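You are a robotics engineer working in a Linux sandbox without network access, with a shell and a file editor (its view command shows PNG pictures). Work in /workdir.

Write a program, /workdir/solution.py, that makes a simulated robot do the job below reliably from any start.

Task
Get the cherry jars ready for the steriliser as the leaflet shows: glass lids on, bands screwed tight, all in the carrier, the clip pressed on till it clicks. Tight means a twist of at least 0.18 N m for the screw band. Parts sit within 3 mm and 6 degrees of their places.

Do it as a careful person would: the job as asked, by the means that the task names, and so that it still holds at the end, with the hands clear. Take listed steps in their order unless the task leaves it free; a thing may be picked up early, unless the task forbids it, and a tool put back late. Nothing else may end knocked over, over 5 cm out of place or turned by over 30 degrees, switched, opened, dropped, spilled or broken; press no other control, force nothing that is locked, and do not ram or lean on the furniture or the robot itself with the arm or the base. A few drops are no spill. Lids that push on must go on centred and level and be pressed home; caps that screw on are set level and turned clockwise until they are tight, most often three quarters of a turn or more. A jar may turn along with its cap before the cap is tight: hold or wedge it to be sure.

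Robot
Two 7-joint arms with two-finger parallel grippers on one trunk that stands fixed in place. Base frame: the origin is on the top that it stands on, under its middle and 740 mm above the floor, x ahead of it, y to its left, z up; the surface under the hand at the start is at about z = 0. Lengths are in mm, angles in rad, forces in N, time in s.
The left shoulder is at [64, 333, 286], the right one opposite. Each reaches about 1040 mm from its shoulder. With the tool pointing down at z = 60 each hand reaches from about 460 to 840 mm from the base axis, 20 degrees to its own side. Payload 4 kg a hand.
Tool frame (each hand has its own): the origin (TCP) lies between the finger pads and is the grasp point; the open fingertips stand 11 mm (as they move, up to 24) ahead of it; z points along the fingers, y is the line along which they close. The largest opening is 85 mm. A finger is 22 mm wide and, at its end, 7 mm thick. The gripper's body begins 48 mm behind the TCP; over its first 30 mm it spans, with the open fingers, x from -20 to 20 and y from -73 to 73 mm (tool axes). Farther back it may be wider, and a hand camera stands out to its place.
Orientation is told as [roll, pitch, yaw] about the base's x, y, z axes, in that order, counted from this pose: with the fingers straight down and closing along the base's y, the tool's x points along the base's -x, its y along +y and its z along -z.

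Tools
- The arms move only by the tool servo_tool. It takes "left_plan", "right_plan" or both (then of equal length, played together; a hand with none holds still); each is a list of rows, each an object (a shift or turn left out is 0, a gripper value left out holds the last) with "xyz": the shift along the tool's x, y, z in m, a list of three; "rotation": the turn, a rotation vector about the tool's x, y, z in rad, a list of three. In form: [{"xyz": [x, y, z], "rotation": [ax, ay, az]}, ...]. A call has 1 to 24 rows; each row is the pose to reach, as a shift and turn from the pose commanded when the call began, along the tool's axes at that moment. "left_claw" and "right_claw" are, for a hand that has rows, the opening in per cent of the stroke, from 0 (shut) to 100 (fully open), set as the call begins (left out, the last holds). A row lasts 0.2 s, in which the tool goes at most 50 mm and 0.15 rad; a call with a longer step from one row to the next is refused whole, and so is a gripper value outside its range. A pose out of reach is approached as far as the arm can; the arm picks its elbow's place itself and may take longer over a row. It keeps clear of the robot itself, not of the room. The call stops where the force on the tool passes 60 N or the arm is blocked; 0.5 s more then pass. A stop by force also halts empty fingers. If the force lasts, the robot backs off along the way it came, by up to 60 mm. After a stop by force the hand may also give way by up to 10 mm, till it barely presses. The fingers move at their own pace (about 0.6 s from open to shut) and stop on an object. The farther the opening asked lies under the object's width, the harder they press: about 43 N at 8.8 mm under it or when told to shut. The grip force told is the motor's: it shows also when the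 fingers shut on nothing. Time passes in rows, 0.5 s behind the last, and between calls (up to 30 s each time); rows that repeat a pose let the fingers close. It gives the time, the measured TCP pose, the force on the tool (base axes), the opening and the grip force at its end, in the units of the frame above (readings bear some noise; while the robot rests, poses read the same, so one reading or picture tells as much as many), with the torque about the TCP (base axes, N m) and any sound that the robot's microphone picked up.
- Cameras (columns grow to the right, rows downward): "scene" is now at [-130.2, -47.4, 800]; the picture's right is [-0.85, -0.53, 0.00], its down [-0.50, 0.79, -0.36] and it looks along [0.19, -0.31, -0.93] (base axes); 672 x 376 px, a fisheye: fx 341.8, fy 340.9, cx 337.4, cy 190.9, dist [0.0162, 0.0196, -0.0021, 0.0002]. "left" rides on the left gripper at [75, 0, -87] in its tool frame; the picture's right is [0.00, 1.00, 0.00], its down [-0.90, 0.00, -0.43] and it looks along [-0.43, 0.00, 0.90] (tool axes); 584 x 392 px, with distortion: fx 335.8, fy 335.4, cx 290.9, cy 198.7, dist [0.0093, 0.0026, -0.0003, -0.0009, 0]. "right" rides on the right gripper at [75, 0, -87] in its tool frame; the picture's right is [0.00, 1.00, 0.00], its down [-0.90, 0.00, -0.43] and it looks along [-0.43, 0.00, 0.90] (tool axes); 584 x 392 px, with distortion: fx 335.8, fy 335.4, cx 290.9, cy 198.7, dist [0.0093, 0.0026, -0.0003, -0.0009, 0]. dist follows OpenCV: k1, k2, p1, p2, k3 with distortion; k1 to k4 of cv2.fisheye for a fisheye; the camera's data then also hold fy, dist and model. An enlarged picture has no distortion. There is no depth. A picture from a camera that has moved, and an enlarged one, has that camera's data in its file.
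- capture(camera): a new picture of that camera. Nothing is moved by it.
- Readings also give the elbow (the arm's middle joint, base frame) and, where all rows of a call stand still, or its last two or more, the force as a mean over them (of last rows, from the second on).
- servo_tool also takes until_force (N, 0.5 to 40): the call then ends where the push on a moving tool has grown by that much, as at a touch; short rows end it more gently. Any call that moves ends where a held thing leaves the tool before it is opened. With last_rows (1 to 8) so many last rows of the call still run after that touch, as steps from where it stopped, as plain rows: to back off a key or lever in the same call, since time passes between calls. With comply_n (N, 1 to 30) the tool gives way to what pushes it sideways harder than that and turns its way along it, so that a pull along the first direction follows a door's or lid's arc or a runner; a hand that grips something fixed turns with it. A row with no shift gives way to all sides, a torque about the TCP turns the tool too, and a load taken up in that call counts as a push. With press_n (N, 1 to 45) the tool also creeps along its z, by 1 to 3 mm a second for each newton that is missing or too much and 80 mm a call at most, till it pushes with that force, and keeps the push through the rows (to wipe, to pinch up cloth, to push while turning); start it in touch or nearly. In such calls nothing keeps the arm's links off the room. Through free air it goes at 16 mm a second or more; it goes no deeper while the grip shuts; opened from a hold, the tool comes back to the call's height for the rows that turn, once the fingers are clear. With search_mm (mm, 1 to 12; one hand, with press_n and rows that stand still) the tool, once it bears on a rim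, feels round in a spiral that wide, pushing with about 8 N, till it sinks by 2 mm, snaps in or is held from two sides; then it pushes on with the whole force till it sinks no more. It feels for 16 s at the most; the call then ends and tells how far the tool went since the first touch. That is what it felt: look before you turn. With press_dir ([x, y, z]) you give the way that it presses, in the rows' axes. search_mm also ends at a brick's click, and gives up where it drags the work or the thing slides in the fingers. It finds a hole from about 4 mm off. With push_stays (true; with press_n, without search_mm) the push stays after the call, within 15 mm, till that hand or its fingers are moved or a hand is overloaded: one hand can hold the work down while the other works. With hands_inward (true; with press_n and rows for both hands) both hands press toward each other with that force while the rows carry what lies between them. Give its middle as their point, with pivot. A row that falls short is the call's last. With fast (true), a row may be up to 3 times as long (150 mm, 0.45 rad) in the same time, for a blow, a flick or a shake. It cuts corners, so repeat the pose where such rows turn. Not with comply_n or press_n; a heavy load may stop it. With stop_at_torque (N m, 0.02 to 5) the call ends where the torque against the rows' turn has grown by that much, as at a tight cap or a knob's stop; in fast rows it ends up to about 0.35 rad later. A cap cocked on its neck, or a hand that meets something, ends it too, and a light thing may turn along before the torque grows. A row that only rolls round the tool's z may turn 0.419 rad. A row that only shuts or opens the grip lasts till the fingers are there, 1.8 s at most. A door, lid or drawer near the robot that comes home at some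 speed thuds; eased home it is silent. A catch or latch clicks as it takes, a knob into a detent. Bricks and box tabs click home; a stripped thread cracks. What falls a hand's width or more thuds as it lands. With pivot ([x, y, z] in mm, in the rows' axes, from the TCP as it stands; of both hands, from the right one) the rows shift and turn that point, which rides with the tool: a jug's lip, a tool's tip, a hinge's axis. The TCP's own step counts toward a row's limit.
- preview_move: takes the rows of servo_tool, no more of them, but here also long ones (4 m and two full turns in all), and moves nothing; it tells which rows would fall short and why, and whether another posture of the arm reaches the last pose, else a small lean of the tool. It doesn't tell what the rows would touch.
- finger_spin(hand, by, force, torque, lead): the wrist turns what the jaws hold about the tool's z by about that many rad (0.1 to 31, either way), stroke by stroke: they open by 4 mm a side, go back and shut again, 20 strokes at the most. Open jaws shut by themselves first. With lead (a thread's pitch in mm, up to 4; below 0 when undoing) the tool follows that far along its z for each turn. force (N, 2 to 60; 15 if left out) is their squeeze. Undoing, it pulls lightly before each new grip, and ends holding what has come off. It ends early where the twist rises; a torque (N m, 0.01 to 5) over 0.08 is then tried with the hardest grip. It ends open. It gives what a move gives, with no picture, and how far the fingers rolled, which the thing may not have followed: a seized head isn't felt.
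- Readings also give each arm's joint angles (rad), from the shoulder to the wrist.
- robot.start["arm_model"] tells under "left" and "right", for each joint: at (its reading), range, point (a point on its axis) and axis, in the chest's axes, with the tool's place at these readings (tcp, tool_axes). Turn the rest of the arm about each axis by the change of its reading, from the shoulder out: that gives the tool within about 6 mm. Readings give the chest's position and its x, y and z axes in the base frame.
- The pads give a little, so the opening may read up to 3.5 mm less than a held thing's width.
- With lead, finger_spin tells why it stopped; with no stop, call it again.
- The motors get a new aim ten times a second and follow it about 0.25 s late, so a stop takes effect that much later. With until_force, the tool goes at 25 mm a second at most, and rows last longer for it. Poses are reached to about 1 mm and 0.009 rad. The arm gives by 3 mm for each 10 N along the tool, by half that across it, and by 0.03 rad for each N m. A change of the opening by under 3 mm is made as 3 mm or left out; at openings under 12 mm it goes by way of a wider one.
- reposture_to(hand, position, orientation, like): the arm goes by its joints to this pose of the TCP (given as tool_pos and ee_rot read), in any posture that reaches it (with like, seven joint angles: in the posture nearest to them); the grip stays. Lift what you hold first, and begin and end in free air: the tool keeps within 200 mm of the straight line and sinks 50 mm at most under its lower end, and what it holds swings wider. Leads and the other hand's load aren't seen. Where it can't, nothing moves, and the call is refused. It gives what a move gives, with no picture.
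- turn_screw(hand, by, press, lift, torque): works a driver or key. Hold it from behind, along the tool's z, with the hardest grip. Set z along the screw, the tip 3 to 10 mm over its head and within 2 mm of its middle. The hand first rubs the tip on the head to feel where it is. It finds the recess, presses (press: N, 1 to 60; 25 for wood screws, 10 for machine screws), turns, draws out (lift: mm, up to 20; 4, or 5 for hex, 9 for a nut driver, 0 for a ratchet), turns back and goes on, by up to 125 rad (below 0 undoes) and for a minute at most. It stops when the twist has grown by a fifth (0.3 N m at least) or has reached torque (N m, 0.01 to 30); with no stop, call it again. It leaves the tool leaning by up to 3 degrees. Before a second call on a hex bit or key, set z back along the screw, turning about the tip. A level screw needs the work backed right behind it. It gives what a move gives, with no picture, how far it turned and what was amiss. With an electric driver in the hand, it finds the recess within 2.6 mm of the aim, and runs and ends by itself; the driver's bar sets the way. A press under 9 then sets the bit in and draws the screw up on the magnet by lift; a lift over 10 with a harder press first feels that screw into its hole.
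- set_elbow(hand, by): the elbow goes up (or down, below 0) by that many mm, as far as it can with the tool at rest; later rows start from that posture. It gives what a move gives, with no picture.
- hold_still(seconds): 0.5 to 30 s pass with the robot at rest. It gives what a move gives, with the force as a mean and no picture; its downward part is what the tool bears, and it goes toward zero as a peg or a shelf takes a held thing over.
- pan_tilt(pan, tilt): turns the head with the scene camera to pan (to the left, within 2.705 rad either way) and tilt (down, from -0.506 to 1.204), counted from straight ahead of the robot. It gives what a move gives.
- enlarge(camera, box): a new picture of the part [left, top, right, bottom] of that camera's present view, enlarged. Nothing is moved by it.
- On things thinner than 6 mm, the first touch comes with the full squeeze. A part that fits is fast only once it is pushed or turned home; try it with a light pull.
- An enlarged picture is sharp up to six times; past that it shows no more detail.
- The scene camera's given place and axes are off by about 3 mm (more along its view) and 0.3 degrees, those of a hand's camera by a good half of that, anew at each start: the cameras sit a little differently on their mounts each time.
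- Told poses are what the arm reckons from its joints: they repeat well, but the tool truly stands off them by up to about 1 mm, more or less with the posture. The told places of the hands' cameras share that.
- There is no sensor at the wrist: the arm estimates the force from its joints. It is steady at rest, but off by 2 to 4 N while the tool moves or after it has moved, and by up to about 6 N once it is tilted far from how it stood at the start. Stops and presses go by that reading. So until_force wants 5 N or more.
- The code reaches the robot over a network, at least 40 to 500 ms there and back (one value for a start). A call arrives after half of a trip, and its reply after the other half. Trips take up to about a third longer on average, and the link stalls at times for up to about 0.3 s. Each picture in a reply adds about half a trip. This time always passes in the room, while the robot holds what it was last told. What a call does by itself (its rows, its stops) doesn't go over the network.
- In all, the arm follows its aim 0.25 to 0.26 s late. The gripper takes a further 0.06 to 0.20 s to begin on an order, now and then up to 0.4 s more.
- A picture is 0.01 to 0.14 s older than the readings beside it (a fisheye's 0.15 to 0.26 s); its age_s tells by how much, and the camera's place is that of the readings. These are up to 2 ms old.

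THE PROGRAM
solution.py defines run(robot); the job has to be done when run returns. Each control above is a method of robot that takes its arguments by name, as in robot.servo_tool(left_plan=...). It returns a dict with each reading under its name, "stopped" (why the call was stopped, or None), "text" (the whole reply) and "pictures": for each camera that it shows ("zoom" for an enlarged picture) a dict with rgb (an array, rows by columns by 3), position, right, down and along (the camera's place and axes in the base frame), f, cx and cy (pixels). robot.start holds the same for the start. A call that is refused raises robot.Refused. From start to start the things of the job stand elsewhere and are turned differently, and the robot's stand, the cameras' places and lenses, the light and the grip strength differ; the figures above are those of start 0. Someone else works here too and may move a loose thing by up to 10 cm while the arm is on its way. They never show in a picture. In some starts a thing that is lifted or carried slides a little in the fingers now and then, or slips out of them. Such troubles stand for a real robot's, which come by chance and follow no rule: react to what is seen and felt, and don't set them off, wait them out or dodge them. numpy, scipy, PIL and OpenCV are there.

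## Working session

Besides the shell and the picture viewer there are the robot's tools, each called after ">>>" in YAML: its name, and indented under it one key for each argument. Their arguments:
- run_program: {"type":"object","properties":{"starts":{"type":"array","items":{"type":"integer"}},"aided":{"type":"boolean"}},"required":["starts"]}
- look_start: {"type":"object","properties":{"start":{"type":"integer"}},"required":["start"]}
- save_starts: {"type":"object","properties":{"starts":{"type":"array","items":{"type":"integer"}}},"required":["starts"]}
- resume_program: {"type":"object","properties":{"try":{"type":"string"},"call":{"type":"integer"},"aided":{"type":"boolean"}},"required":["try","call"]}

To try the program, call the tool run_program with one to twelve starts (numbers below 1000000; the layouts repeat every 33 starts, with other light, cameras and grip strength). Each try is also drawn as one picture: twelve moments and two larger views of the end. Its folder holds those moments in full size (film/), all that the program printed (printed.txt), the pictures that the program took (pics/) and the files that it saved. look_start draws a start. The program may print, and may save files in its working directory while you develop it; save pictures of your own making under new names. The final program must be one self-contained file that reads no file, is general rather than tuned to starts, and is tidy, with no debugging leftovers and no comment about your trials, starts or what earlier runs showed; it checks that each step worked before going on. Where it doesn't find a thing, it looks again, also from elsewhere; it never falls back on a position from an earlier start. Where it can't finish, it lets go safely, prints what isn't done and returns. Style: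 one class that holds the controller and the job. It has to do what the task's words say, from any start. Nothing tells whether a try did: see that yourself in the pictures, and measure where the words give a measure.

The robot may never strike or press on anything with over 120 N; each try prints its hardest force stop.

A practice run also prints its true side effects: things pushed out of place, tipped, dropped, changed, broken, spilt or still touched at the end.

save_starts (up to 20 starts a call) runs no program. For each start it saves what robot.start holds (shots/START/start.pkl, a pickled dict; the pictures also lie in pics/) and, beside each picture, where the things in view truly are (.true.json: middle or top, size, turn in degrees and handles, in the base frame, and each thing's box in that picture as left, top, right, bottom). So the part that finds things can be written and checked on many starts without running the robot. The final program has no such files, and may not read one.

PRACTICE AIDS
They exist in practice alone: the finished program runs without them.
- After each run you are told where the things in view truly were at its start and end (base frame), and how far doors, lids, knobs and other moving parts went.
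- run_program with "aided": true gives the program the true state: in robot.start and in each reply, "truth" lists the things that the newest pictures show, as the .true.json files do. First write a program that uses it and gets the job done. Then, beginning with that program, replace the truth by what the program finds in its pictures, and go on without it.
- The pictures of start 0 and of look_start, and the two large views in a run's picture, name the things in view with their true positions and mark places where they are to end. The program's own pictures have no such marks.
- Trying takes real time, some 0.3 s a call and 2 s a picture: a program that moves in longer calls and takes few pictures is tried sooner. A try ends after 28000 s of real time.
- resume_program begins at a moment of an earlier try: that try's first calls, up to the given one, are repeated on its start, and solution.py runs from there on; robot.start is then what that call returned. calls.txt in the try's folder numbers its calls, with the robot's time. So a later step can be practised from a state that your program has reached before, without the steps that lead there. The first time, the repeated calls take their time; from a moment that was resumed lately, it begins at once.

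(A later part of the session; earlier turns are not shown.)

```bash
cd /workdir && wc -l src/*.py && cat src/a_head.py src/f_job.py
```

```text
  150 src/a_head.py
  159 src/b_kin.py
  268 src/c_plan.py
  135 src/d_move.py
  240 src/e_see.py
  153 src/e_survey.py
  323 src/f_job.py
 1428 total
"""Gets the cherry jars ready for the steriliser.

The order is the leaflet's: jars into the carrier's rings, glass lids on, bands
screwed tight, clip pressed onto the post. Lengths are in mm, angles in rad.
A pose is (x, y, z, yaw, lean): the fingers always close along a level line, and
the hand may lean about that line.
"""
import itertools
import re
from types import SimpleNamespace

import cv2
import numpy as np
from scipy.sparse.csgraph import dijkstra
from scipy.spatial.transform import Rotation

SIDE = {"left": 1, "right": -1}
OTHER = {"left": "right", "right": "left"}
DOWN = np.diag([-1.0, 1.0, -1.0])
UP = np.array([0.0, 0.0, 1.0, 0.0, 0.0])
TURN = np.array([0.0, 0.0, 0.0, 1.0, 0.0])
YAWS = np.arange(24) * np.pi / 12
# The hand's lean as it takes a part and as it puts it down.
LEANS = [(lean, lean) for lean in (0, 0.17, -0.17, 0.33, -0.33)]
RELAY_LEANS = [(lean, lean) for lean in (0, 0.3, -0.3, 0.55, -0.55, 0.7, -0.7)]
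QUARTER_TURNS = [(-0.2, 1.37), (-0.5, 1.07), (-0.78, 0.79), (0.6, -0.97), (0.9, -0.67)]

# nip: height of the grip above the part's foot; depth: how far ahead of the TCP that lies;
# seat: height of the part's foot once it is set on its place.
KINDS = {
    "jar": SimpleNamespace(radius=26.0, height=78.0, width=52.0, nip=42.0, depth=8.0, seat=4.0),
    "lid": SimpleNamespace(radius=23.0, height=14.0, width=46.0, nip=11.5, depth=16.0, seat=76.0),
    "band": SimpleNamespace(radius=27.5, height=21.0, width=54.0, nip=13.0, depth=14.0, seat=77.0),
    "clip": SimpleNamespace(radius=52.0, height=28.0, width=27.0, nip=18.0, depth=14.5, seat=92.5),
}
# How a part may lie after a fall. turns: the leans that tip it so far that it comes to rest on its
# next face; rest: the height of the grip when it is let go.
FALLEN = {
    "lying jar": SimpleNamespace(radius=44.0, height=52.0, width=52.0, nip=26.0, depth=13.5,
                                 rest=39.0, turns=QUARTER_TURNS),
    "upturned jar": SimpleNamespace(radius=26.0, height=78.0, width=52.0, nip=44.0, depth=8.0,
                                    rest=26.0, turns=QUARTER_TURNS),
    "upturned lid": SimpleNamespace(radius=23.0, height=14.0, width=46.0, nip=14.2, depth=11.0,
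                                    rest=19.0, turns=[(-0.8, 1.18)]),
    "lying band": SimpleNamespace(radius=29.0, height=55.0, width=54.0, nip=27.0, depth=10.0,
                                  rest=18.0, turns=[(-0.1, 1.05), (-0.5, 0.85), (-0.8, 0.6), (0.45, -0.8), (0.8, -0.6)]),
    "upturned band": SimpleNamespace(radius=27.5, height=21.0, width=54.0, nip=14.5, depth=11.0,
                                     rest=27.0, turns=[(-0.88, 1.27), (-0.6, 0.97)]),
}
SHAPES = KINDS | FALLEN
RING_SPOTS = 47.5 * np.array([(np.cos(angle), np.sin(angle), 0) for angle in np.radians([0, 120, 240])])
BAND_DOWN = 71.0
PITCH = 4.0
GIVE = 0.33
HOVER = 90.0
CARRY_HEIGHTS = (128.0, 170.0, 230.0, 300.0)
FREE_Z = 200.0
# Ranges of turn for a hand on a band, counted from facing the carrier's post: middle and half width.
STROKES = ((0, 0.8), (0.2, 0.6), (-0.2, 0.6), (0.45, 0.4), (-0.45, 0.4), (0, 0.4), (0.7, 0.25), (-0.7, 0.25))
STROKE_LEANS = ((0,), (0.17, -0.17), (0.33, -0.33))
TIGHT_STROKE = 0.25
TIGHT_TORQUE = 0.75
NUDGES = [(0, 0), (0, 0), (2.2, 0), (-2.2, 0), (0, 2), (0, -2), (4.5, 0), (-4.5, 0)]

# The rigid part of a hand as balls in its tool frame: x, y, z, radius.
HAND_BALLS = np.array(
    [(0, y, -68, 21) for y in (-12, 12)]
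    + [(0, 0, z, 39) for z in (-115, -150, -190, -230, -270)]
    + [(-41, y, z, 14) for y in (-8, 8) for z in (-91, -110)]
    + [(81, y, -101, 19) for y in (-8, 8)]
    + [(55, y, -155, 25) for y in (-26, 0, 26)]
    + [(52, 0, -118, 15), (0, 0, -309, 52)], float)
# The camera mast's bracket, pole and head as rods: one end, the other end, radius.
MAST_RODS = [((5, 0, 135), (-140, 0, 150), 40), ((-45, 0, 150), (-165, 0, 750), 32),
             ((-120, -40, 790), (-120, 40, 790), 70)]
MAST_FOOT = (-30, 0, 52, 120)
LEAFLET = SimpleNamespace(depth=193.0, height=265.0, slant=0.47)
FURNITURE_TOP = 300.0
UNSEEN = (0, 0, 1e4, LEAFLET.height)

# Edges of an open finger's pad in the tool frame, each from one end to the other.
PAD_EDGES = [((11.3, 43.7, 5.7), (11.3, 43.7, -24)), ((11.3, 48.6, -3), (11.3, 48.6, -24)),
             ((11.3, 43, 7.5), (11.3, 48, 7.5)), ((11.3, 44, -26.3), (11.3, 48, -26.3)),
             ((6, 42.3, 8.5), (-7, 42.3, 8.5))]
# The circles that show as edges: radius, height, and seen on the near side (1), the far side (-1) or both.
RIMS = {
    "jar": [(19, 65.6, -1), (19.3, 77.5, 1), (23.1, 63.7, 1), (25.8, 2, 1)],
    "mouth": [(19, 65.6, -1), (19.3, 77.5, 1), (23.1, 63.7, 1)],
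    "lid": [(23, 11.8, -1), (23.2, 8.3, 1)],
    "band": [(16.6, 20.8, 0), (25.9, 21, 0), (27.2, 0, 1)],
    "clip": [(4.3, 28, 0), (13.5, 28, 0), (44, 3, 0), (51.5, 3, 0)],
    "carrier": [(83.6, 11.3, 0), (87, 11.3, 0)],
    "ring": [(28.5, 21, 0), (31.5, 21, 0)],
    "upturned jar": [(22, 74.5, 0), (25.8, 76, -1)],
    "upturned lid": [(19, 10.5, 0), (23, 8.5, 0)],
    "upturned band": [(17, 2, -1), (25.2, 21, 0), (27.3, 21, -1)],
}
# The circles that span the outline of a lying part: radius, and place along its axis from its middle.
BODIES = {"lying jar": [(22, -35.5), (23, 12), (19, 23)], "lying band": [(27.4, -10.5), (26.8, 10.5)]}
# What a close picture must show of a thing: the contrast of its edges,
# and the share of a colour on a circle of that radius at that height.
TOPS = {
    "jar": (0.45, 0.42, "red", 16, 50),
    "mouth": (0.5, 0.35, "red", 12, 64),
    "lid": (0.33, 0.7, "pale", 17, 14),
    "band": (0.5, 0.7, "brass", 21.5, 21),
    "clip": (0.5, 0.55, "red", 9, 28),
    "lying jar": (0.52, 0.6, "red", 12, 35),
    "upturned jar": (0.5, 0.6, "red", 16, 74),
    "upturned lid": (0.5, 0.5, "orange", 20.7, 9),
    "lying band": (0.54, 0.6, "brass", 6, 53),
    "upturned band": (0.6, 0.6, "brass", 24, 21),
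}
# The colours by which a thing is known, each on a circle: colour, radius, height, shift toward the camera.
SIGNS = {
    "jar": [("red", 8, 35, 12), ("fruit", 12, 68, 0)],
    "lid": [("pale", 8, 14, 0), ("pale", 17, 14, 0)],
    "band": [("brass", 21.5, 21, 0), ("dark", 11, 21, 0)],
    "clip": [("red", 9, 28, 0), ("grey", 47.5, 3, 0)],
    "carrier": [("grey", 78, 12, 0), ("grey", 66, 12, 0)],
}
CELL = 10.0
CELLS = np.stack(np.meshgrid(np.arange(-600, 1100, CELL), np.arange(-1000, 1200, CELL), 0), -1)[:, :, 0]
VANTAGES = (0.3, 1.9, -0.4)
CIRCLE = np.c_[np.cos(np.arange(48) * np.pi / 24), np.sin(np.arange(48) * np.pi / 24), np.zeros(48)]
# From the logarithms of red, green and blue to warmth, greenness and lightness.
TINTS = np.array([[1, -1 / 2, 1 / 3], [0, 1, 1 / 3], [-1, -1 / 2, 1 / 3]], np.float32)


class JarPacker:
    """The controller and the job."""

    def __init__(self, robot):
        self.robot = robot
        self.state = dict(robot.start)
        self.arms = {hand: self.read_arm(robot.start["arm_model"][hand]) for hand in SIDE}
        self.parked = {hand: self.posture(hand, self.park_pose(hand)[None])[0] for hand in SIDE}
        self.aims = {hand: self.tool(hand) for hand in SIDE}
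        self.mounts = {hand: np.zeros(3) for hand in SIDE}
        self.busy = None
        self.sounds = []
        self.misses = []
        self.loose = []
        self.leaflets = []
        self.clutter = [UNSEEN]
        self.table = self.carrier = None
        self.upset = set()
        self.clip_on = False
        self.rings = [SimpleNamespace(at=None, holds=[], seat=0.0, tight=False) for _ in range(3)]


    # ------------------------------------------------------------------ the job

    def run(self):
        try:
            self.survey()
            for name in ("jar", "lid", "band"):
                self.fetch(name)
            for ring in self.rings:
                self.screw(ring)
            self.sounds.clear()
            self.fetch("clip")
            self.press_clip()
        except (RuntimeError, self.robot.Refused) as trouble:
            undone = [f"{self.wanted(name)} {name}(s) to put in place" for name in KINDS if self.wanted(name)]
            undone += [f"{sum(not ring.tight for ring in self.rings)} band(s) to tighten", "the clip to press on"]
            print(f"Not finished: {trouble}. Left to do: {', '.join(undone)}.")
        for hand in SIDE:
            self.let_go(hand)

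    def let_go(self, hand):
        """Sets down whatever the hand still holds, and takes it clear."""
        width = self.state[hand + "_width"]
        if width > 5 and self.state[hand + "_gripper_force"] > 10:
            self.feel(hand, self.pose(hand) * (1 - UP))
            self.grip(hand, width + 12)
        self.rise(hand, 250)

    def fetch(self, name):
        """Brings all parts of this kind to their places."""
        fruitless = 0
        for _ in range(30):
            plan = self.approach(name)
            if plan is None:
                fruitless += 1
                if fruitless > 3:
                    break
                self.misses.clear()
                self.survey(thorough=True)
            elif plan.part.shape in FALLEN:
                self.turn_over(plan)
            elif not self.sight(plan):
                self.start_over(plan.part, plan.take, touched=False)
            elif plan.part.shape in FALLEN or not self.plan_lift(plan):
                continue
            elif not self.take(plan):
                self.start_over(plan.part, plan.take)
            elif not self.put(plan):
                self.start_over(plan.part, plan.put)
            if not self.wanted(name):
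                return
        raise RuntimeError(f"a {name} could not be found, reached or seated")

    def start_over(self, part, pose, touched=True):
        """Notes the pose that failed, and that such a part may have fallen over, and finds everything anew."""
        self.misses.append((part.kind, pose))
        if touched:
            self.upset.add(part.kind)
        self.survey()

    def approach(self, name):
        """Takes a hand above the next part to be moved and gives the plan for it, or None."""
        for plan in self.plan_fetches(name):
            whole = np.vstack([self.line(plan.entry, plan.take), plan.path, plan.put])
            if self.send(plan.hand, plan.q) and self.reachable(plan.hand, whole):
                return plan
        return None

    def sight(self, plan):
        """Looks at the part and its neighbours from close by. Tells whether it is still there."""
        hand, part = plan.hand, plan.part
        self.move(hand, plan.take + UP * (HOVER + 35 * min(plan.take[4], 0)), 45.0, KINDS[part.kind].width + 20)
        view = self.look(hand)
        if part.kind in self.upset and self.spot_fallen(view, part):
            return True
        standing = [other for other in self.loose if other.shape in KINDS]
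        for other in sorted(standing, key=lambda other: np.linalg.norm(other.at - part.at))[:4]:
            foot = self.spot(view, other.kind, other.at, 24)
            if foot is not None:
                other.at = foot
            elif other is part:
                return False
        plan.take = self.grip_pose(part.kind, part.at, *plan.take[3:])
        return True

    def take(self, plan):
        """Grips the part. Tells whether it is between the fingers."""
        hand, name = plan.hand, plan.part.kind
        height = min(self.pose(hand)[2], plan.take[2] + HOVER - 10)
        self.move(hand, np.r_[plan.take[:2], height, plan.take[3:]], opening=KINDS[name].width + 20)
        if any(self.feel(hand, plan.take) < 3 for _ in range(2)):
            self.grip(hand, 0)
            if self.holds(hand, name):
                return True
            self.grip(hand, KINDS[name].width + 20)
        return False

    def turn_over(self, plan):
        """Sets a fallen part down on a free spot, tipped as planned, and looks how it has come to rest."""
        hand, name = plan.hand, plan.part.kind
        if not self.take(plan):
            self.misses.append((name, plan.take))
        elif self.follow(hand, plan.path):
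            self.bring_back(plan)
        else:
            self.feel(hand, plan.put - UP * 12)
            self.grip(hand, KINDS[name].width + 20)
        self.survey()

    def bring_back(self, plan):
        """Returns the part along its path if the hand still holds it, and opens the fingers."""
        hand, name = plan.hand, plan.part.kind
        if self.holds(hand, name):
            nearest = np.linalg.norm(plan.path[:, :3] - self.pose(hand)[:3], axis=1).argmin()
            back = plan.path[nearest::-1]
            self.move(hand, back[0])
            self.follow(hand, back[back[:, 2] > plan.take[2] + 30])
            self.feel(hand, self.pose(hand) * (1 - UP))
        self.grip(hand, KINDS[name].width + 12)

    def put(self, plan):
        """Carries the part to its goal and seats it there, or else brings it back. Tells whether it is seated."""
        hand, part, goal = plan.hand, plan.part, plan.goal
        stopped = self.follow(hand, plan.path)
        for _ in range(3):
            pose = None if stopped or not self.holds(hand, part.kind) else self.aim(plan)
            if pose is None:
                break
            if self.seat(hand, pose, 7):
                pose = self.pose(hand)
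                self.grip(hand, KINDS[part.kind].width + 12)
                self.rise(hand, pose[2] + HOVER)
                if self.confirm(hand, part, goal):
                    return True
                self.feel(hand, pose)
                self.grip(hand, 0)
            stopped = self.rise(hand, plan.path[-1, 2]) or self.move(hand, plan.path[-1])
        self.bring_back(plan)
        return False

    def aim(self, plan):
        """The pose that seats the held part, from a picture of it and its goal; None if there is none."""
        hand, name, goal = plan.hand, plan.part.kind, plan.goal
        view = self.look(hand)
        held = self.spot_held(view, hand, name)
        if held is None:
            return None
        if goal.foot[2] > 0:
            if not (self.find_top(view, goal.ring) if name in ("lid", "band") else
                    self.set_carrier(self.spot_carrier(view, self.carrier, 16, 0.12))):
                return None
            goal.foot[:2] = goal.ring.at if goal.ring else self.carrier[:2]
        (foot, tilt), (tcp, axes), here = held, self.tool(hand), self.pose(hand)
        pose = here - [0, 0, 0, 0, tilt * (abs(tilt) > 0.025)]
        pose[:3] = goal.foot - self.frame(pose) @ axes.T @ (foot - tcp)
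        above = np.r_[pose[:2], here[2], pose[3:]]
        path = np.vstack([self.line(here, above), self.line(above, pose)])
        room = self.rehearse(hand, self.joints(hand)[None], path[None], KINDS[name].width + 4,
                             [plan.part, goal.ring], grace=3)[0]
        return pose if room[0] > 0 and self.reachable(hand, path) and not self.move(hand, above) else None

    def find_top(self, view, ring):
        """Finds the top of what stands in a ring, and with it the carrier. Tells whether it shows."""
        foot = self.spot(view, self.top(ring), np.r_[ring.at, ring.seat], 16)
        return foot is not None and self.set_carrier(self.carrier + np.r_[foot[:2] - ring.at, 0])

    def seat(self, hand, pose, slack):
        """Lowers the held part till it touches, and shifts it a little while it does so too early."""
        for nudge in NUDGES:
            goal = pose + np.r_[self.frame(pose)[:2, :2] @ nudge, 0, 0, 0]
            if any(nudge):
                self.rise(hand, self.pose(hand)[2] + 4)
                self.move(hand, np.r_[goal[:2], self.pose(hand)[2:]])
            short = self.feel(hand, goal - UP * 14)
            if short < 14 + slack:
                return short > 1.5
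        return False

    def confirm(self, hand, part, goal):
        """Looks whether the part sits at its goal, and takes note if so."""
        for _ in range(2):
            foot = self.spot(self.look(hand), part.kind.replace("jar", "mouth"), goal.foot, 8)
            if foot is not None and np.linalg.norm(foot - goal.foot) < 6:
                break
            self.rise(hand, self.pose(hand)[2] + 25)
        else:
            return False
        part.at = foot
        if goal.foot[2] > 0:
            self.loose = [other for other in self.loose if other is not part]
            self.clip_on = goal.ring is None
        if goal.ring:
            goal.ring.holds.append(part.kind)
            goal.ring.seat = goal.foot[2]
        return True

    def screw(self, ring):
        for _ in range(5):
            if ring.tight or self.run_down(ring) and self.tighten(ring):
                return
            self.survey(thorough=True)
        raise RuntimeError("a band could not be screwed tight")

    def run_down(self, ring):
        """Turns a band down its thread, stroke by stroke. Tells whether its height shows that it is down."""
        tops = (top for leans in STROKE_LEANS for top in self.plan_strokes(ring, leans))
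        top = next((top for top in tops if self.send(top.hand, top.q) and self.reachable(top.hand, top.path)), None)
        if top is None or not self.find_top(self.look(top.hand), ring):
            return False
        hand, (yaw, lean) = top.hand, top.grip[3:]
        touch = np.r_[ring.at, BAND_DOWN + KINDS["band"].height + 11 * abs(lean), yaw, lean]
        touch[:3] -= self.tip(36) * self.frame(touch)[:, 2]
        for attempt in range(3):
            self.rise(hand, touch[2] + 18)
            self.move(hand, touch + UP * 18, opening=36)
            high = self.feel(hand, touch - UP * 8) - 8
            self.rise(hand, touch[2] + 18)
            self.grip(hand, 64)
            if not 1.5 < high < 10 or attempt == 2:
                break
            self.feel(hand, self.grip_pose("band", np.r_[ring.at, BAND_DOWN + high], yaw, lean))
            self.roll(hand, -top.half)
            strokes = int(np.ceil((high / PITCH * np.pi + 0.7) / top.half))
            for left in reversed(range(strokes)):
                self.grip(hand, 0)
                self.roll(hand, 2 * top.half, press_n=10)
                self.grip(hand, 64)
                self.move(hand, self.grip_pose("band", np.r_[ring.at, BAND_DOWN + high * left / strokes], yaw - top.half, lean))
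                self.roll(hand, -top.half * (2 if left else 1))
        self.rise(hand, top.entry[2])
        ring.seat = BAND_DOWN + np.clip(high, 0, 6)
        return abs(high) <= 2.5

    def tighten(self, ring):
        """Twists a band tight while the other hand holds the jar. Tells whether it is, and stands in its ring."""
        for plan in itertools.chain(*(self.plan_twists(ring, leans) for leans in STROKE_LEANS)):
            top, hold = plan.top, plan.hold
            hand, helper = top.hand, OTHER[top.hand]
            approach = np.vstack([self.line(hold.entry, hold.back), self.line(hold.back, hold.grip)])
            if self.send(hand, top.q) and self.travel(helper, hold.q) and self.reachable(helper, approach):
                break
        else:
            return False
        if not self.find_top(self.look(hand), ring):
            return False
        offset = np.r_[ring.at - top.grip[:2], 0, 0, 0]
        grip, lift = top.grip + offset, plan.lift + offset
        self.grip(helper, 70)
        self.move(hand, grip + UP * 35, opening=64)
        if self.feel(hand, grip) < 3:
            self.grip(hand, 0)
        if self.holds(hand, "band") and not self.follow(hand, lift):
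            if all(self.feel(helper, pose + offset) < 4 for pose in (hold.back, hold.grip)):
                ring.tight = self.twist(hand, helper)
                self.grip(helper, 70)
                self.move(helper, hold.back + offset, 20.0)
            self.move(helper, hold.entry + offset)
        if plan.shift[2] and self.holds(hand, "band"):
            self.move(hand, grip + UP * plan.shift[2])
            self.seat(hand, grip, 12)
        self.grip(hand, 64)
        self.rise(hand, top.entry[2])
        self.move(hand, top.entry)
        self.park(helper)
        foot = self.spot(self.look(hand), "band", np.r_[ring.at, BAND_DOWN], 8)
        return ring.tight and foot is not None and np.linalg.norm(foot[:2] - ring.at) < 5

    def twist(self, hand, helper):
        """Shuts the helper on the jar and turns the band till the arms bear the torque. Tells whether they do."""
        def torques():
            return np.array([self.state[hand + "_wrist_torque"][2], -self.state[helper + "_wrist_torque"][2]])

        idle = torques()
        self.grip(helper, 0)
        for _ in range(10):
            if not (self.holds(hand, "band") and self.holds(helper, "jar")):
                break
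            for _ in range(14):
                self.roll(hand, TIGHT_STROKE / 7)
                borne = torques() - idle
                if borne.mean() > TIGHT_TORQUE and borne.min() > TIGHT_TORQUE / 2:
                    return True
            self.grip(hand, 64)
            self.roll(hand, -2 * TIGHT_STROKE)
            self.grip(hand, 0)
        return False

    def press_clip(self):
        """Presses on the clip's knob with the shut fingers, harder and harder till it is heard to click."""
        clip, options = KINDS["clip"], []
        for hand, lean in itertools.product(SIDE, (0, 0.15, -0.15)):
            poses = np.array([(*self.carrier[:2], clip.seat + clip.height, yaw, lean) for yaw in YAWS])
            poses[:, :3] -= self.tip(0) * self.frame(poses)[..., 2]
            rooms, entries = self.rate_columns(hand, poses, 40, [])
            for room, pose, q in zip(rooms, poses, self.posture(hand, entries)):
                if room > 0:
                    cost = 50 / (room + 2) + 60 * abs(lean) + np.abs(q - self.joints(hand)).sum()
                    options.append((cost, hand, pose, q))
        for _, hand, pose, q in sorted(options, key=lambda option: option[0])[:30:6]:
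            foot = self.send(hand, q) and self.spot(self.look(hand), "clip", np.r_[self.carrier[:2], clip.seat], 16)
            if not np.any(foot):
                self.survey()
                continue
            pose[:2] += foot[:2] - self.carrier[:2]
            self.move(hand, pose + UP * 20, opening=0)
            if abs(self.feel(hand, pose - UP * 10) - 11) < 5:
                for force in (15, 25, 35, 45):
                    if not self.clicked():
                        self.follow(hand, np.tile(self.pose(hand), (5, 1)), press_n=force)
                if not self.clicked():
                    self.move(hand, self.pose(hand) - UP * GIVE * 11, 0.7)
            self.rise(hand, FREE_Z)
            self.grip(hand, 85)
            if self.clicked():
                return
        raise RuntimeError("the clip did not click")

    def clicked(self):
        return any(re.search("snap|click", sound) for sound in self.sounds)


def run(robot):
    JarPacker(robot).run()
```

```bash
cd /workdir && cat src/b_kin.py src/c_plan.py
```

```text
    # ------------------------------------------------------------------ kinematics

    def read_arm(self, model):
        """The arm's joints in the base frame."""
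        chest = np.array(self.state["chest position"], float)
        points = np.array(model["point"], float) + chest
        axes = np.array(model["axis"], float)
        axes /= np.linalg.norm(axes, axis=1, keepdims=True)
        return SimpleNamespace(
            points=points, axes=axes, skew=np.cross(np.eye(3)[None], axes[:, None]),
            at=np.array(model["at"], float), limits=np.array(model["range"], float),
            tcp=np.array(model["tcp"]) + chest,
            tool=Rotation.from_matrix(np.array(model["tool_axes"]).T).as_matrix(),
            shoulder=np.r_[points[0, :2], points[1, 2]], links=(420.8, 314.3, 309.5))

    @staticmethod
    def wrap(angle):
        return (angle + np.pi) % (2 * np.pi) - np.pi

    @staticmethod
    def frame(pose):
        """The tool's axes, as columns, at these poses."""
        c, s = np.cos(pose[..., 3]), np.sin(pose[..., 3])
        cl, sl = np.cos(pose[..., 4]), np.sin(pose[..., 4])
        rows = [[-c * cl, -s, -c * sl], [-s * cl, c, -s * sl], [sl, 0 * c, -cl]]
        return np.stack([np.stack(row, -1) for row in rows], -2)

    def chain(self, hand, q):
        """Joint points, joint axes, TCP and tool axes for a batch of postures."""
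        arm = self.arms[hand]
        turn, shift = np.tile(np.eye(3), (len(q), 1, 1)), np.zeros((len(q), 3))
        points, axes = [], []
        for point, axis, skew, angle in zip(arm.points, arm.axes, arm.skew, (q - arm.at).T):
            points.append(turn @ point + shift)
            axes.append(turn @ axis)
            angle = angle[:, None, None]
            turn = turn @ (np.eye(3) + np.sin(angle) * skew + (1 - np.cos(angle)) * (skew @ skew))
            shift = points[-1] - turn @ point
        return np.stack(points, 1), np.stack(axes, 1), turn @ arm.tcp + shift, turn @ arm.tool

    def pursue(self, hand, q, poses, steps):
        """Goes to the poses with the least joint motion, as the arm's servo does."""
        wanted = self.frame(poses)
        for _ in range(steps):
            points, axes, tcp, tool = self.chain(hand, q)
            error = np.c_[(poses[:, :3] - tcp) / 300, np.cross(tool, wanted, axis=1).sum(2) / 2]
            jac = np.concatenate([np.cross(axes, tcp[:, None] - points) / 300, axes], 2)
            gram = jac.transpose(0, 2, 1) @ jac + 1e-4 * np.eye(6)
            q = q + np.clip((jac @ np.linalg.solve(gram, error[..., None]))[..., 0], -0.4, 0.4)
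        return q, np.linalg.norm(error, axis=1)

    def posture(self, hand, poses, bend=1):
        """Elbow-up postures for these poses, with the wrist bent down (1) or up (-1)."""
        arm, side, tool = self.arms[hand], SIDE[hand], self.frame(poses)
        upper, fore, last = arm.links
        x, y, z = (poses[:, :3] - last * tool[..., 2] - arm.shoulder).T
        cosine = (x * x + y * y + z * z - upper ** 2 - fore ** 2) / (2 * upper * fore)
        elbow, swing = np.arccos(np.clip(cosine, -1, 1)), np.arctan2(y, x)
        pitch = np.arctan2(np.hypot(x, y), z) - np.arctan2(
            fore * np.sin(elbow), upper + fore * np.cos(elbow))
        forearm = Rotation.from_euler("ZY", np.c_[swing, pitch + elbow]).as_matrix()
        m = forearm.transpose(0, 2, 1) @ tool * [-1, -1, 1]
        q = np.c_[-side * swing, pitch, 0 * x, elbow,
                  side * np.arctan2(bend * m[:, 1, 2], bend * m[:, 0, 2]),
                  bend * np.arccos(np.clip(m[:, 2, 2], -1, 1)),
                  side * np.arctan2(bend * m[:, 2, 1], -bend * m[:, 2, 0])]
        return self.pursue(hand, q, poses, 3)[0]

    def park_pose(self, hand, swing=1.12, reach=400.0):
        """Out of the way and in line with the head's view, with the hand's camera looking down."""
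        swing *= SIDE[hand]
        place = self.arms[hand].shoulder[:2] + reach * np.array([np.cos(swing), np.sin(swing)])
        return np.r_[place, 430.0, swing + np.pi, 0.0]

    # ------------------------------------------------------------------ clearance

    @staticmethod
    def tip(opening):
        """How far the fingertips stand ahead of the TCP."""
        return 11 + 13.5 * np.sqrt(max(0.0, 1 - (opening / 85) ** 2))

    def balls(self, hand, q, opening):
        """The hand, forearm and upper arm as balls: centres per posture, and radii."""
        tip, pad = self.tip(opening), opening / 2
        finger = [(x, pad + 6.5, tip - back, 7) for x in (-5, 5) for back in (7, 18, 30)]
        finger += [(0, pad + 16, tip - 47, 16), (0, pad / 2 + 35, tip / 2 - 64, 17), (0, 54, -82, 17)]
        own = np.vstack([finger, np.array(finger) * [1, -1, 1, 1], HAND_BALLS])
        points, _, tcp, tool = self.chain(hand, q)
        share = np.linspace(0.2, 1, 5)[:, None]
        links = [points[:, a, None] * (1 - share) + points[:, b, None] * share for a, b in ((5, 3), (3, 1))]
        centres = np.concatenate([tcp[:, None] + own[:, :3] @ tool.transpose(0, 2, 1)] + links, 1)
        return centres, np.r_[own[:, 3], [48] * 5, [54] * 5]

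    def columns(self, skip=()):
        """What stands on the table as upright cylinders with a margin: x, y, radius, top."""
        found = [MAST_FOOT, *self.clutter, *((*arm.shoulder[:2], 56, 290) for arm in self.arms.values())]
        for part in self.loose:
            if not any(part is other for other in skip):
                axis = np.array([np.cos(part.heading), np.sin(part.heading)])
                found += [(*(part.at[:2] + along * axis), KINDS[part.kind].radius + 5, SHAPES[part.shape].height + 4)
                          for along in ((-20, 0, 20) if part.shape == "lying jar" else (0,))]
        if self.carrier is not None:
            found += [(*self.carrier[:2], 85, 16), (*self.carrier[:2], 8, 94), (*self.carrier[:2], 5, 115)]
            for ring in self.rings:
                filled = ring.holds and not any(ring is other for other in skip)
                found.append((*ring.at, 29, 84 + 8 * (len(ring.holds) - 1)) if filled else (*ring.at, 31, 25))
        return np.array(found, float)

    def distance(self, points, skip=()):
        """How far these points are from everything but the arms and the table."""
        columns = self.columns(skip)
        x, y, z = (points[..., i, None] for i in range(3))
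        aside, above = np.hypot(x - columns[:, 0], y - columns[:, 1]) - columns[:, 2], z - columns[:, 3]
        outside = np.hypot(np.maximum(aside, 0), np.maximum(above, 0))
        least = (outside + np.minimum(np.maximum(aside, above), 0)).min(-1)
        shoulders = [(arm.shoulder - [0, 0, 75], arm.shoulder, 68) for arm in self.arms.values()]
        for start, end, radius in MAST_RODS + shoulders:
            offset, rod = points - start, np.subtract(end, start)
            along = np.clip(offset @ rod / (rod @ rod), 0, 1)
            least = np.minimum(least, np.linalg.norm(offset - along[..., None] * rod, axis=-1) - radius)
        for x0, y0, facing, half in self.leaflets:
            c, s = np.cos(facing), np.sin(facing)
            dx, dy, z = points[..., 0] - x0, points[..., 1] - y0, points[..., 2]
            deep, wide = dx * c + dy * s, np.abs(dy * c - dx * s) - half
            face = z * np.sin(LEAFLET.slant) - deep * np.cos(LEAFLET.slant)
            section = np.max([face, deep - LEAFLET.depth, z - LEAFLET.height], 0)
            beyond = np.maximum(LEAFLET.depth + 10 - deep, z - FURNITURE_TOP)
            least = np.min([least, np.hypot(np.maximum(section, 0), np.maximum(wide, 0)) - 12, beyond], 0)
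        return least

    def margin(self, hand, q, opening, skip=(), other=None):
        """Room to spare in mm for each posture; a joint's nearness to its stop counts too."""
        centres, radii = self.balls(hand, q, opening)
        room = (self.distance(centres[:, :-3], skip) - radii[:-3]).min(1)
        room = np.minimum(room, 8 * ((centres[..., 2] - radii)[:, :-10].min(1) - 1))
        theirs, sizes = other or self.balls(OTHER[hand], self.parked[OTHER[hand]][None], 85)
        pairs = ((centres, radii, theirs, sizes + 3),
                 (centres[:, :-11], radii[:-11], centres[:, -5:], radii[-5:] + 8))
        for first, first_radii, second, second_radii in pairs:
            squares = (first ** 2).sum(-1)[..., None] + (second ** 2).sum(-1)[:, None]
            apart = np.sqrt(np.abs(squares - 2 * first @ second.transpose(0, 2, 1)))
            room = np.minimum(room, (apart - first_radii[:, None] - second_radii).min((1, 2)))
        limits = self.arms[hand].limits
        slack = np.minimum(q - limits[:, 0], limits[:, 1] - q) - [0.1, 0.1, 0.1, 0.05, 0.1, 0.08, 0.1]
        return np.min([room, 200 * slack.min(1), 200 * (q[:, 3] - 0.3)], 0)

    def rehearse(self, hand, q, paths, opening, skip=(), other=None, grace=0.0):
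        """Plays a batch of paths in the model; gives each one's least margin and last posture."""
        least = np.full(len(paths), 30.0)
        for poses in paths.transpose(1, 0, 2):
            alive = least > 0
            if not alive.any():
                break
            q = q.copy()
            q[alive], error = self.pursue(hand, q[alive], poses[alive], 3)
            room = self.margin(hand, q[alive], opening, skip, other) + grace
            least[alive] = np.minimum(least[alive], np.where(error < 0.02, room, -1))
        return least, q

    # ------------------------------------------------------------------ planning

    @staticmethod
    def line(start, end, step=35.0, turn=0.12):
        """Poses from start (left out) to end, in short steps."""
        change = end - start
        count = max(np.linalg.norm(change[:3]) / step, np.linalg.norm(change[3:]) / turn, 1)
        return np.linspace(start, end, int(np.ceil(count)) + 1)[1:]

    def grip_pose(self, name, foot, yaw, lean):
        """Where the TCP is when it holds a part whose foot is at this place."""
        shape = SHAPES[name]
        pose = np.stack(np.broadcast_arrays(foot[0], foot[1], foot[2] + shape.nip + 3 * abs(lean), yaw, lean), -1)
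        pose[..., :3] -= shape.depth * self.frame(pose)[..., 2]
        return pose

    def orbit(self, pose, angle, turn=0.12):
        """The path that turns a gripped band about its own axis; an angle above 0 is clockwise from above."""
        path = self.line(pose, pose - TURN * angle, turn=turn)
        path[:, :3] += KINDS["band"].depth * (self.frame(pose)[:, 2] - self.frame(path)[..., 2])
        return path

    def sweep(self, hand, start, end, bulge):
        """A level path round the arm's own base, which keeps the wrist's roll within its range."""
        arm = self.arms[hand]
        ends = np.array([start, end])
        wrist = ends[:, :2] - arm.links[2] * self.frame(ends)[:, :2, 2] - arm.shoulder[:2]
        swing, reach = np.arctan2(wrist[:, 1], wrist[:, 0]), np.hypot(*wrist.T)
        roll = self.wrap(ends[:, 3] - swing - np.pi)
        swing, reach, roll, height, lean = np.linspace(*np.c_[swing, reach, roll, ends[:, 2], ends[:, 4]], 100).T
        reach += bulge * np.sin(np.linspace(0, np.pi, 100))
        path = np.c_[reach * np.cos(swing), reach * np.sin(swing), height, swing + roll, lean]
        path[:, 3] += start[3] - path[0, 3]
        path[:, :2] += arm.shoulder[:2] + arm.links[2] * self.frame(path)[:, :2, 2]
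        steps = np.diff(path, axis=0, prepend=path[:1])
        rows = np.maximum(np.linalg.norm(steps[:, :3], axis=1) / 32, np.linalg.norm(steps[:, 3:], axis=1) / 0.1).cumsum()
        marks = np.linspace(0, rows[-1], int(rows[-1]) + 2)
        return np.array([np.interp(marks, rows, values) for values in path.T]).T

    def rate_columns(self, hand, poses, opening, skip):
        """Margins for coming straight down from free air to each of these poses."""
        entries = poses.copy()
        entries[:, 2] = np.maximum(poses[:, 2] + HOVER, FREE_Z)
        share = np.array([0, 0.4, 0.7, 0.85, 1])[:, None]
        paths = entries[:, None] * (1 - share) + poses[:, None] * share
        return self.rehearse(hand, self.posture(hand, entries), paths, opening, skip)[0], entries

    def plan_carries(self, part, goals, leans):
        """Yields ways to take the part to one of the goals, the most comfortable first."""
        shape, options = SHAPES[part.shape], []
        for hand, (lean, tipped) in itertools.product(SIDE, leans):
            yaws = YAWS
            if part.shape.startswith("lying"):
                yaws = part.heading + np.array([0, np.pi])[[tipped <= lean, tipped >= lean]]
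            takes = self.grip_pose(part.shape, part.at, yaws, lean)
            take_room, entries = self.rate_columns(hand, takes, shape.width + 20, [part])
            if take_room.max() <= 0:
                continue
            postures = self.posture(hand, entries)
            take_cost = 150 / (take_room.clip(0) + 2) + self.distaste(part.kind, part.at, yaws)
            for goal in goals:
                foot = goal.foot if tipped == lean else goal.foot + [0, 0, shape.rest - shape.nip]
                puts = self.grip_pose(part.shape, foot, goal.yaws, tipped)
                put_room, above = self.rate_columns(hand, puts, shape.width + 12, [part, goal.ring])
                wrist_turns = np.abs(postures[:, None] - self.posture(hand, above))[..., [4, 6]].sum(2)
                cost = (take_cost[:, None] + 100 / (put_room.clip(0) + 2) + goal.costs
                        + 2 * wrist_turns + 50 * abs(lean) - 5 * lean + 3 * (hand != self.busy)
                        + np.linalg.norm(goal.foot - part.at) / 100 + self.distaste(part.kind, goal.foot, goal.yaws))
                cost[(take_room[:, None] <= 0) | (put_room <= 0)] = np.inf
                for flat in np.argsort(cost, axis=None)[:12:4]:
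                    i, j = np.unravel_index(flat, cost.shape)
                    if np.isfinite(cost[i, j]):
                        options.append(SimpleNamespace(cost=cost[i, j], hand=hand, part=part, goal=goal,
                                                       entry=entries[i], q=postures[i], take=takes[i], put=puts[j]))
        options.sort(key=lambda plan: plan.cost)
        yield from (plan for plan in options[:10] if self.plan_lift(plan, CARRY_HEIGHTS[:2]))
        yield from filter(self.plan_lift, options)

    def plan_lift(self, plan, heights=CARRY_HEIGHTS):
        """Adds the lowest clear path from the grip to where the camera sees the goal past the part."""
        hand, part, take, shape = plan.hand, plan.part, plan.take, SHAPES[plan.part.shape]
        room, q = self.rehearse(hand, plan.q[None], self.line(plan.entry, take)[None], shape.width + 20, [part])
        if room[0] <= 0:
            return False
        lookout = plan.put + UP * max(heights[0] - plan.goal.foot[2], HOVER)
        if part.shape in KINDS:
            back = 20 + (lookout[2] - plan.put[2]) * np.tan(lookout[4])
            lookout[:2] += back * np.array([np.cos(lookout[3]), np.sin(lookout[3])])
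        for height, bulge in itertools.product(heights, (0, 50, -50, 110)):
            level = take[2] - part.at[2] + height
            arc = self.sweep(hand, *(np.r_[pose[:2], max(level, pose[2]), pose[3:]] for pose in (take, lookout)), bulge)
            stops = [arc[-1], *(np.r_[place, arc[-1, 3:]] for place in (
                lookout[:3], (*plan.put[:2], lookout[2]), plan.put[:3]))]
            legs = [self.line(take, arc[0]), arc[1:], *itertools.starmap(self.line, itertools.pairwise(stops))]
            load = arc[:, :3] + shape.depth * self.frame(arc)[..., 2]
            if (self.distance(load, [part]).min() > min(shape.radius, shape.nip) + 8
                    and self.rehearse(hand, q, np.vstack(legs)[None], shape.width + 4, [part, plan.goal.ring])[0][0] > 0):
                plan.path = np.vstack(legs[:3])
                return True
        return False

    def missed(self, name, place):
        """The yaws at which taking or putting such a part has failed at this place."""
        return [pose[3] for kind, pose in self.misses if kind == name and np.linalg.norm(pose[:2] - place[:2]) < 30]

    def distaste(self, name, place, yaws):
        """The added cost of trying again what has failed."""
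        return sum(20 * (abs(self.wrap(yaws - yaw)) < 0.4) for yaw in self.missed(name, place))

    def ring_goal(self, name, ring):
        """A place in the carrier. The fingers go past its post and the neighbouring jars."""
        inward = np.arctan2(*(self.carrier[:2] - ring.at)[::-1])
        offsets = np.linspace(-0.75, 0.75, 7)
        sides = (0,) if name == "jar" else (0, np.pi)
        yaws = np.concatenate([inward + side + offsets for side in sides])
        return SimpleNamespace(ring=ring, foot=np.r_[ring.at, KINDS[name].seat], yaws=yaws,
                               costs=np.tile(4 * abs(offsets), len(sides)))

    def post_goal(self):
        return SimpleNamespace(ring=None, foot=np.r_[self.carrier[:2], KINDS["clip"].seat], yaws=YAWS, costs=0)

    def table_goals(self, part, shared=True):
        """Free spots on the table near the part, either where both hands reach upright or where only one does."""
        spots = CELLS[::2, ::2][self.on_table(CELLS[::2, ::2], 70)]
        room = self.distance(spots + [0, 0, 5], [part]) - SHAPES[part.shape].radius
        near, far = np.sort([np.hypot(*(spots - arm.shoulder)[:, :2].T) for arm in self.arms.values()], 0)
        good = (room > 12) & (near > 280) & (near < 660) & (((far < 660) & (spots[:, 0] > 130)) == shared)
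        cost = np.where(good, np.linalg.norm(spots - part.at, axis=1) / 10 - np.minimum(room, 45), np.inf)
        if part.shape in FALLEN:
            cost -= np.minimum(self.distance(spots + [0, 0, 160], [part]), 160) / 4
        goals = []
        while len(goals) < 4 and np.isfinite(cost).any():
            spot = spots[cost.argmin()]
            goals.append(SimpleNamespace(ring=None, foot=spot, yaws=YAWS, costs=0))
            cost[np.linalg.norm(spots - spot, axis=1) < 70] = np.inf
        return goals

    def plan_fetches(self, name):
        """Yields ways to get on with the parts of this kind.

        Where none can go straight to its place, a fallen one is turned, one is moved to a handier
        spot, or a part that lies in its way is.
        """
        parts = sorted((part for part in self.loose if part.kind == name),
                       key=lambda part: np.linalg.norm(part.at[:2] - self.carrier[:2]))
        goals = [self.post_goal()] if name == "clip" else [
            self.ring_goal(name, ring) for ring in self.rings if len(ring.holds) == list(KINDS).index(name)]
        for part in parts:
            if part.shape in KINDS:
                yield from self.plan_carries(part, goals, LEANS)
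        for shared, part in itertools.product((True, False), parts):
            if part.shape in FALLEN:
                yield from self.plan_carries(part, self.table_goals(part, shared), FALLEN[part.shape].turns)
        neighbours = [other for other in self.loose if other.kind != name and any(
            np.linalg.norm(other.at - part.at) < SHAPES[other.shape].radius + SHAPES[part.shape].radius + 35
            for part in parts)]
        for part in parts + neighbours:
            yield from self.plan_carries(part, self.table_goals(part), RELAY_LEANS)

    def plan_strokes(self, ring, leans):
        """Grips on a band, each with the widest range of turn that is clear, the widest first."""
        inward = np.arctan2(*(self.carrier[:2] - ring.at)[::-1])
        found = []
        for hand, lean, side in itertools.product(SIDE, leans, (0, np.pi)):
            for middle, half in STROKES:
                grip = self.grip_pose("band", np.r_[ring.at, BAND_DOWN], inward + side + middle, lean)
                entry = np.r_[grip[:2], FREE_Z, grip[3:]]
                there, back = (self.orbit(grip, angle, 0.25) for angle in (-half, half))
                path = np.vstack([self.line(entry, grip), there, there[::-1], back, back[::-1], grip])
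                q = self.posture(hand, entry[None])
                room, low = self.rehearse(hand, q, path[None], 62, [ring])
                if room[0] > 0:
                    found.append(SimpleNamespace(hand=hand, entry=entry, q=q[0], grip=grip, low=low, half=half, path=path))
                    break
        return sorted(found, key=lambda top: (-top.half, top.hand != self.busy))

    def plan_twists(self, ring, leans):
        """Yields ways to tighten a band with one hand while the other holds the jar.

        Where the second hand can't get at the jar in its ring, the first one lifts it.
        """
        tops = self.plan_strokes(ring, leans)
        open_air = np.array([320.0, 0.0]) - ring.at
        for shift in (0, 0, 0), (0, 0, 50), (0, 0, 105), (0, 0, 160), (*(open_air / 2), 160), (*open_air, 160), (*open_air, 260):
            options = []
            for top, roll in itertools.product(tops, (0, -0.5, 0.5, -1.1, 1.1)):
                if shift[2] == 0 and abs(roll) + TIGHT_STROKE > top.half:
                    continue
                raised, end = top.grip + UP * shift[2], top.grip + [*shift, 0, 0]
                lift = np.vstack([self.line(top.grip, raised), self.line(raised, end), self.orbit(end, roll - TIGHT_STROKE)])
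                room, high = self.rehearse(top.hand, top.low, lift[None], 62, [ring])
                if room[0] <= 0:
                    continue
                turned = np.vstack([lift[-1], self.orbit(lift[-1], 2 * TIGHT_STROKE, 0.3)])
                stroke = self.pursue(top.hand, np.repeat(high, len(turned), 0), turned, 5)[0]
                if self.margin(top.hand, stroke, 62, [ring]).min() <= 0:
                    continue
                centres, radii = self.balls(top.hand, stroke, 62)
                swept = centres.reshape(1, -1, 3), np.tile(radii, len(stroke))
                for cost, hold in self.plan_holds(OTHER[top.hand], ring, np.add((*ring.at, 4), shift), swept):
                    cost += abs(roll) + 3 * (top.hand != self.busy)
                    options.append((cost, SimpleNamespace(top=top, lift=lift, hold=hold, shift=shift)))
            for _, plan in sorted(options, key=lambda option: option[0])[:4]:
                helper = OTHER[plan.top.hand]
                waiting = self.balls(plan.top.hand, plan.top.q[None], 62)
                if self.plan_route(helper, self.parked[helper], plan.hold.q, waiting):
                    yield plan

    def plan_holds(self, hand, ring, foot, top):
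        """Ways for this hand to take the body of a jar, whose foot is at that place, from the side."""
        leans = (1.15, 1.28, 1.45) + (-1.15, -1.4) * int(foot[2] > 100)
        yaw, lean = (grid.ravel() for grid in np.meshgrid(np.arange(36) * np.pi / 18, leans))
        grips = np.c_[np.tile(foot + [0, 0, 42 if foot[2] < 10 else 28], (len(yaw), 1)), yaw, lean]
        grips[:, :3] -= 4 * self.frame(grips)[..., 2]
        found = []
        for bend in (-1, 1):
            q = self.posture(hand, grips, bend)
            near = grips[(self.margin(hand, q, 70, [ring], top) > 0) & (q[:, 0] < 1.5)]
            if not len(near):
                continue
            backs = near.copy()
            backs[:, :3] -= 65 * self.frame(near)[..., 2]
            entries = backs.copy()
            entries[:, 2] = np.maximum(backs[:, 2], 180)
            entries[:, :2] -= 50 * self.frame(near)[:, :2, 2]
            paths = np.concatenate([np.linspace(entries, backs, 5, axis=1), np.linspace(backs, near, 5, axis=1)[:, 1:]], 1)
            q = self.posture(hand, entries, bend)
            room = self.rehearse(hand, q, paths, 70, [ring], top)[0]
            for i in np.argsort(-room)[:2]:
                if room[i] > 2:
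                    found.append((100 / (room[i] + 2) + np.abs(q[i] - self.parked[hand]).max(), SimpleNamespace(
                        entry=entries[i], q=q[i], back=backs[i], grip=near[i], room=room[i])))
        return found

    def plan_route(self, hand, start, goal, other):
        """Postures to pass on a clear way through joint space, or None."""
        def room(q):
            return np.minimum(self.margin(hand, q, 85, (), other), self.chain(hand, q)[2][:, 2] - floor)

        def penalty(a, b):
            rooms = room(np.linspace(a, b, 3 + int(np.abs(b - a).max() / 0.06)))
            least = rooms[1:-1].min() - min(0, rooms[0] - 2, rooms[-1] - 2)
            return 1e6 if least <= 0 else max(0.0, min(25, rooms[0], rooms[-1]) - least) / 3

        floor = min(FREE_Z, *self.chain(hand, np.array([start, goal]))[2][:, 2]) - 40
        if penalty(start, goal) < 1:
            return [goal]
        random = np.random.default_rng(0)
        share = np.clip(random.uniform(-1.5, 2.5, (600, 1)) + random.normal(0, 0.7, (600, 7)), 0, 1)
        noise = random.normal([0, -0.5, 0, -0.2, 0, 0, 0], [0.3, 0.35, 0.1, 0.4, 0.3, 0.3, 0.2], (600, 7))
        nodes = start + share * (goal - start) + noise * random.uniform(0.2, 1.2, (600, 1))
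        nodes = np.vstack([start, goal, nodes[room(nodes) > 25][:200]])
        costs = 1 + np.linalg.norm((nodes[:, None] - nodes) * [1.5, 1.5, 1, 1.2, 0.7, 0.7, 0.3], axis=2) ** 1.3
        checked = set()
        for _ in range(300):
            total, before = dijkstra(costs, indices=1, return_predecessors=True)
            if total[0] >= 1e6:
                break
            way = [0]
            while way[-1] != 1:
                way.append(before[way[-1]])
            fresh = [edge for edge in itertools.pairwise(way) if edge not in checked]
            if not fresh:
                return list(nodes[way[1:]])
            for a, b in fresh:
                checked.add((a, b))
                costs[a, b] = costs[b, a] = costs[a, b] + penalty(nodes[a], nodes[b])
        return None
```

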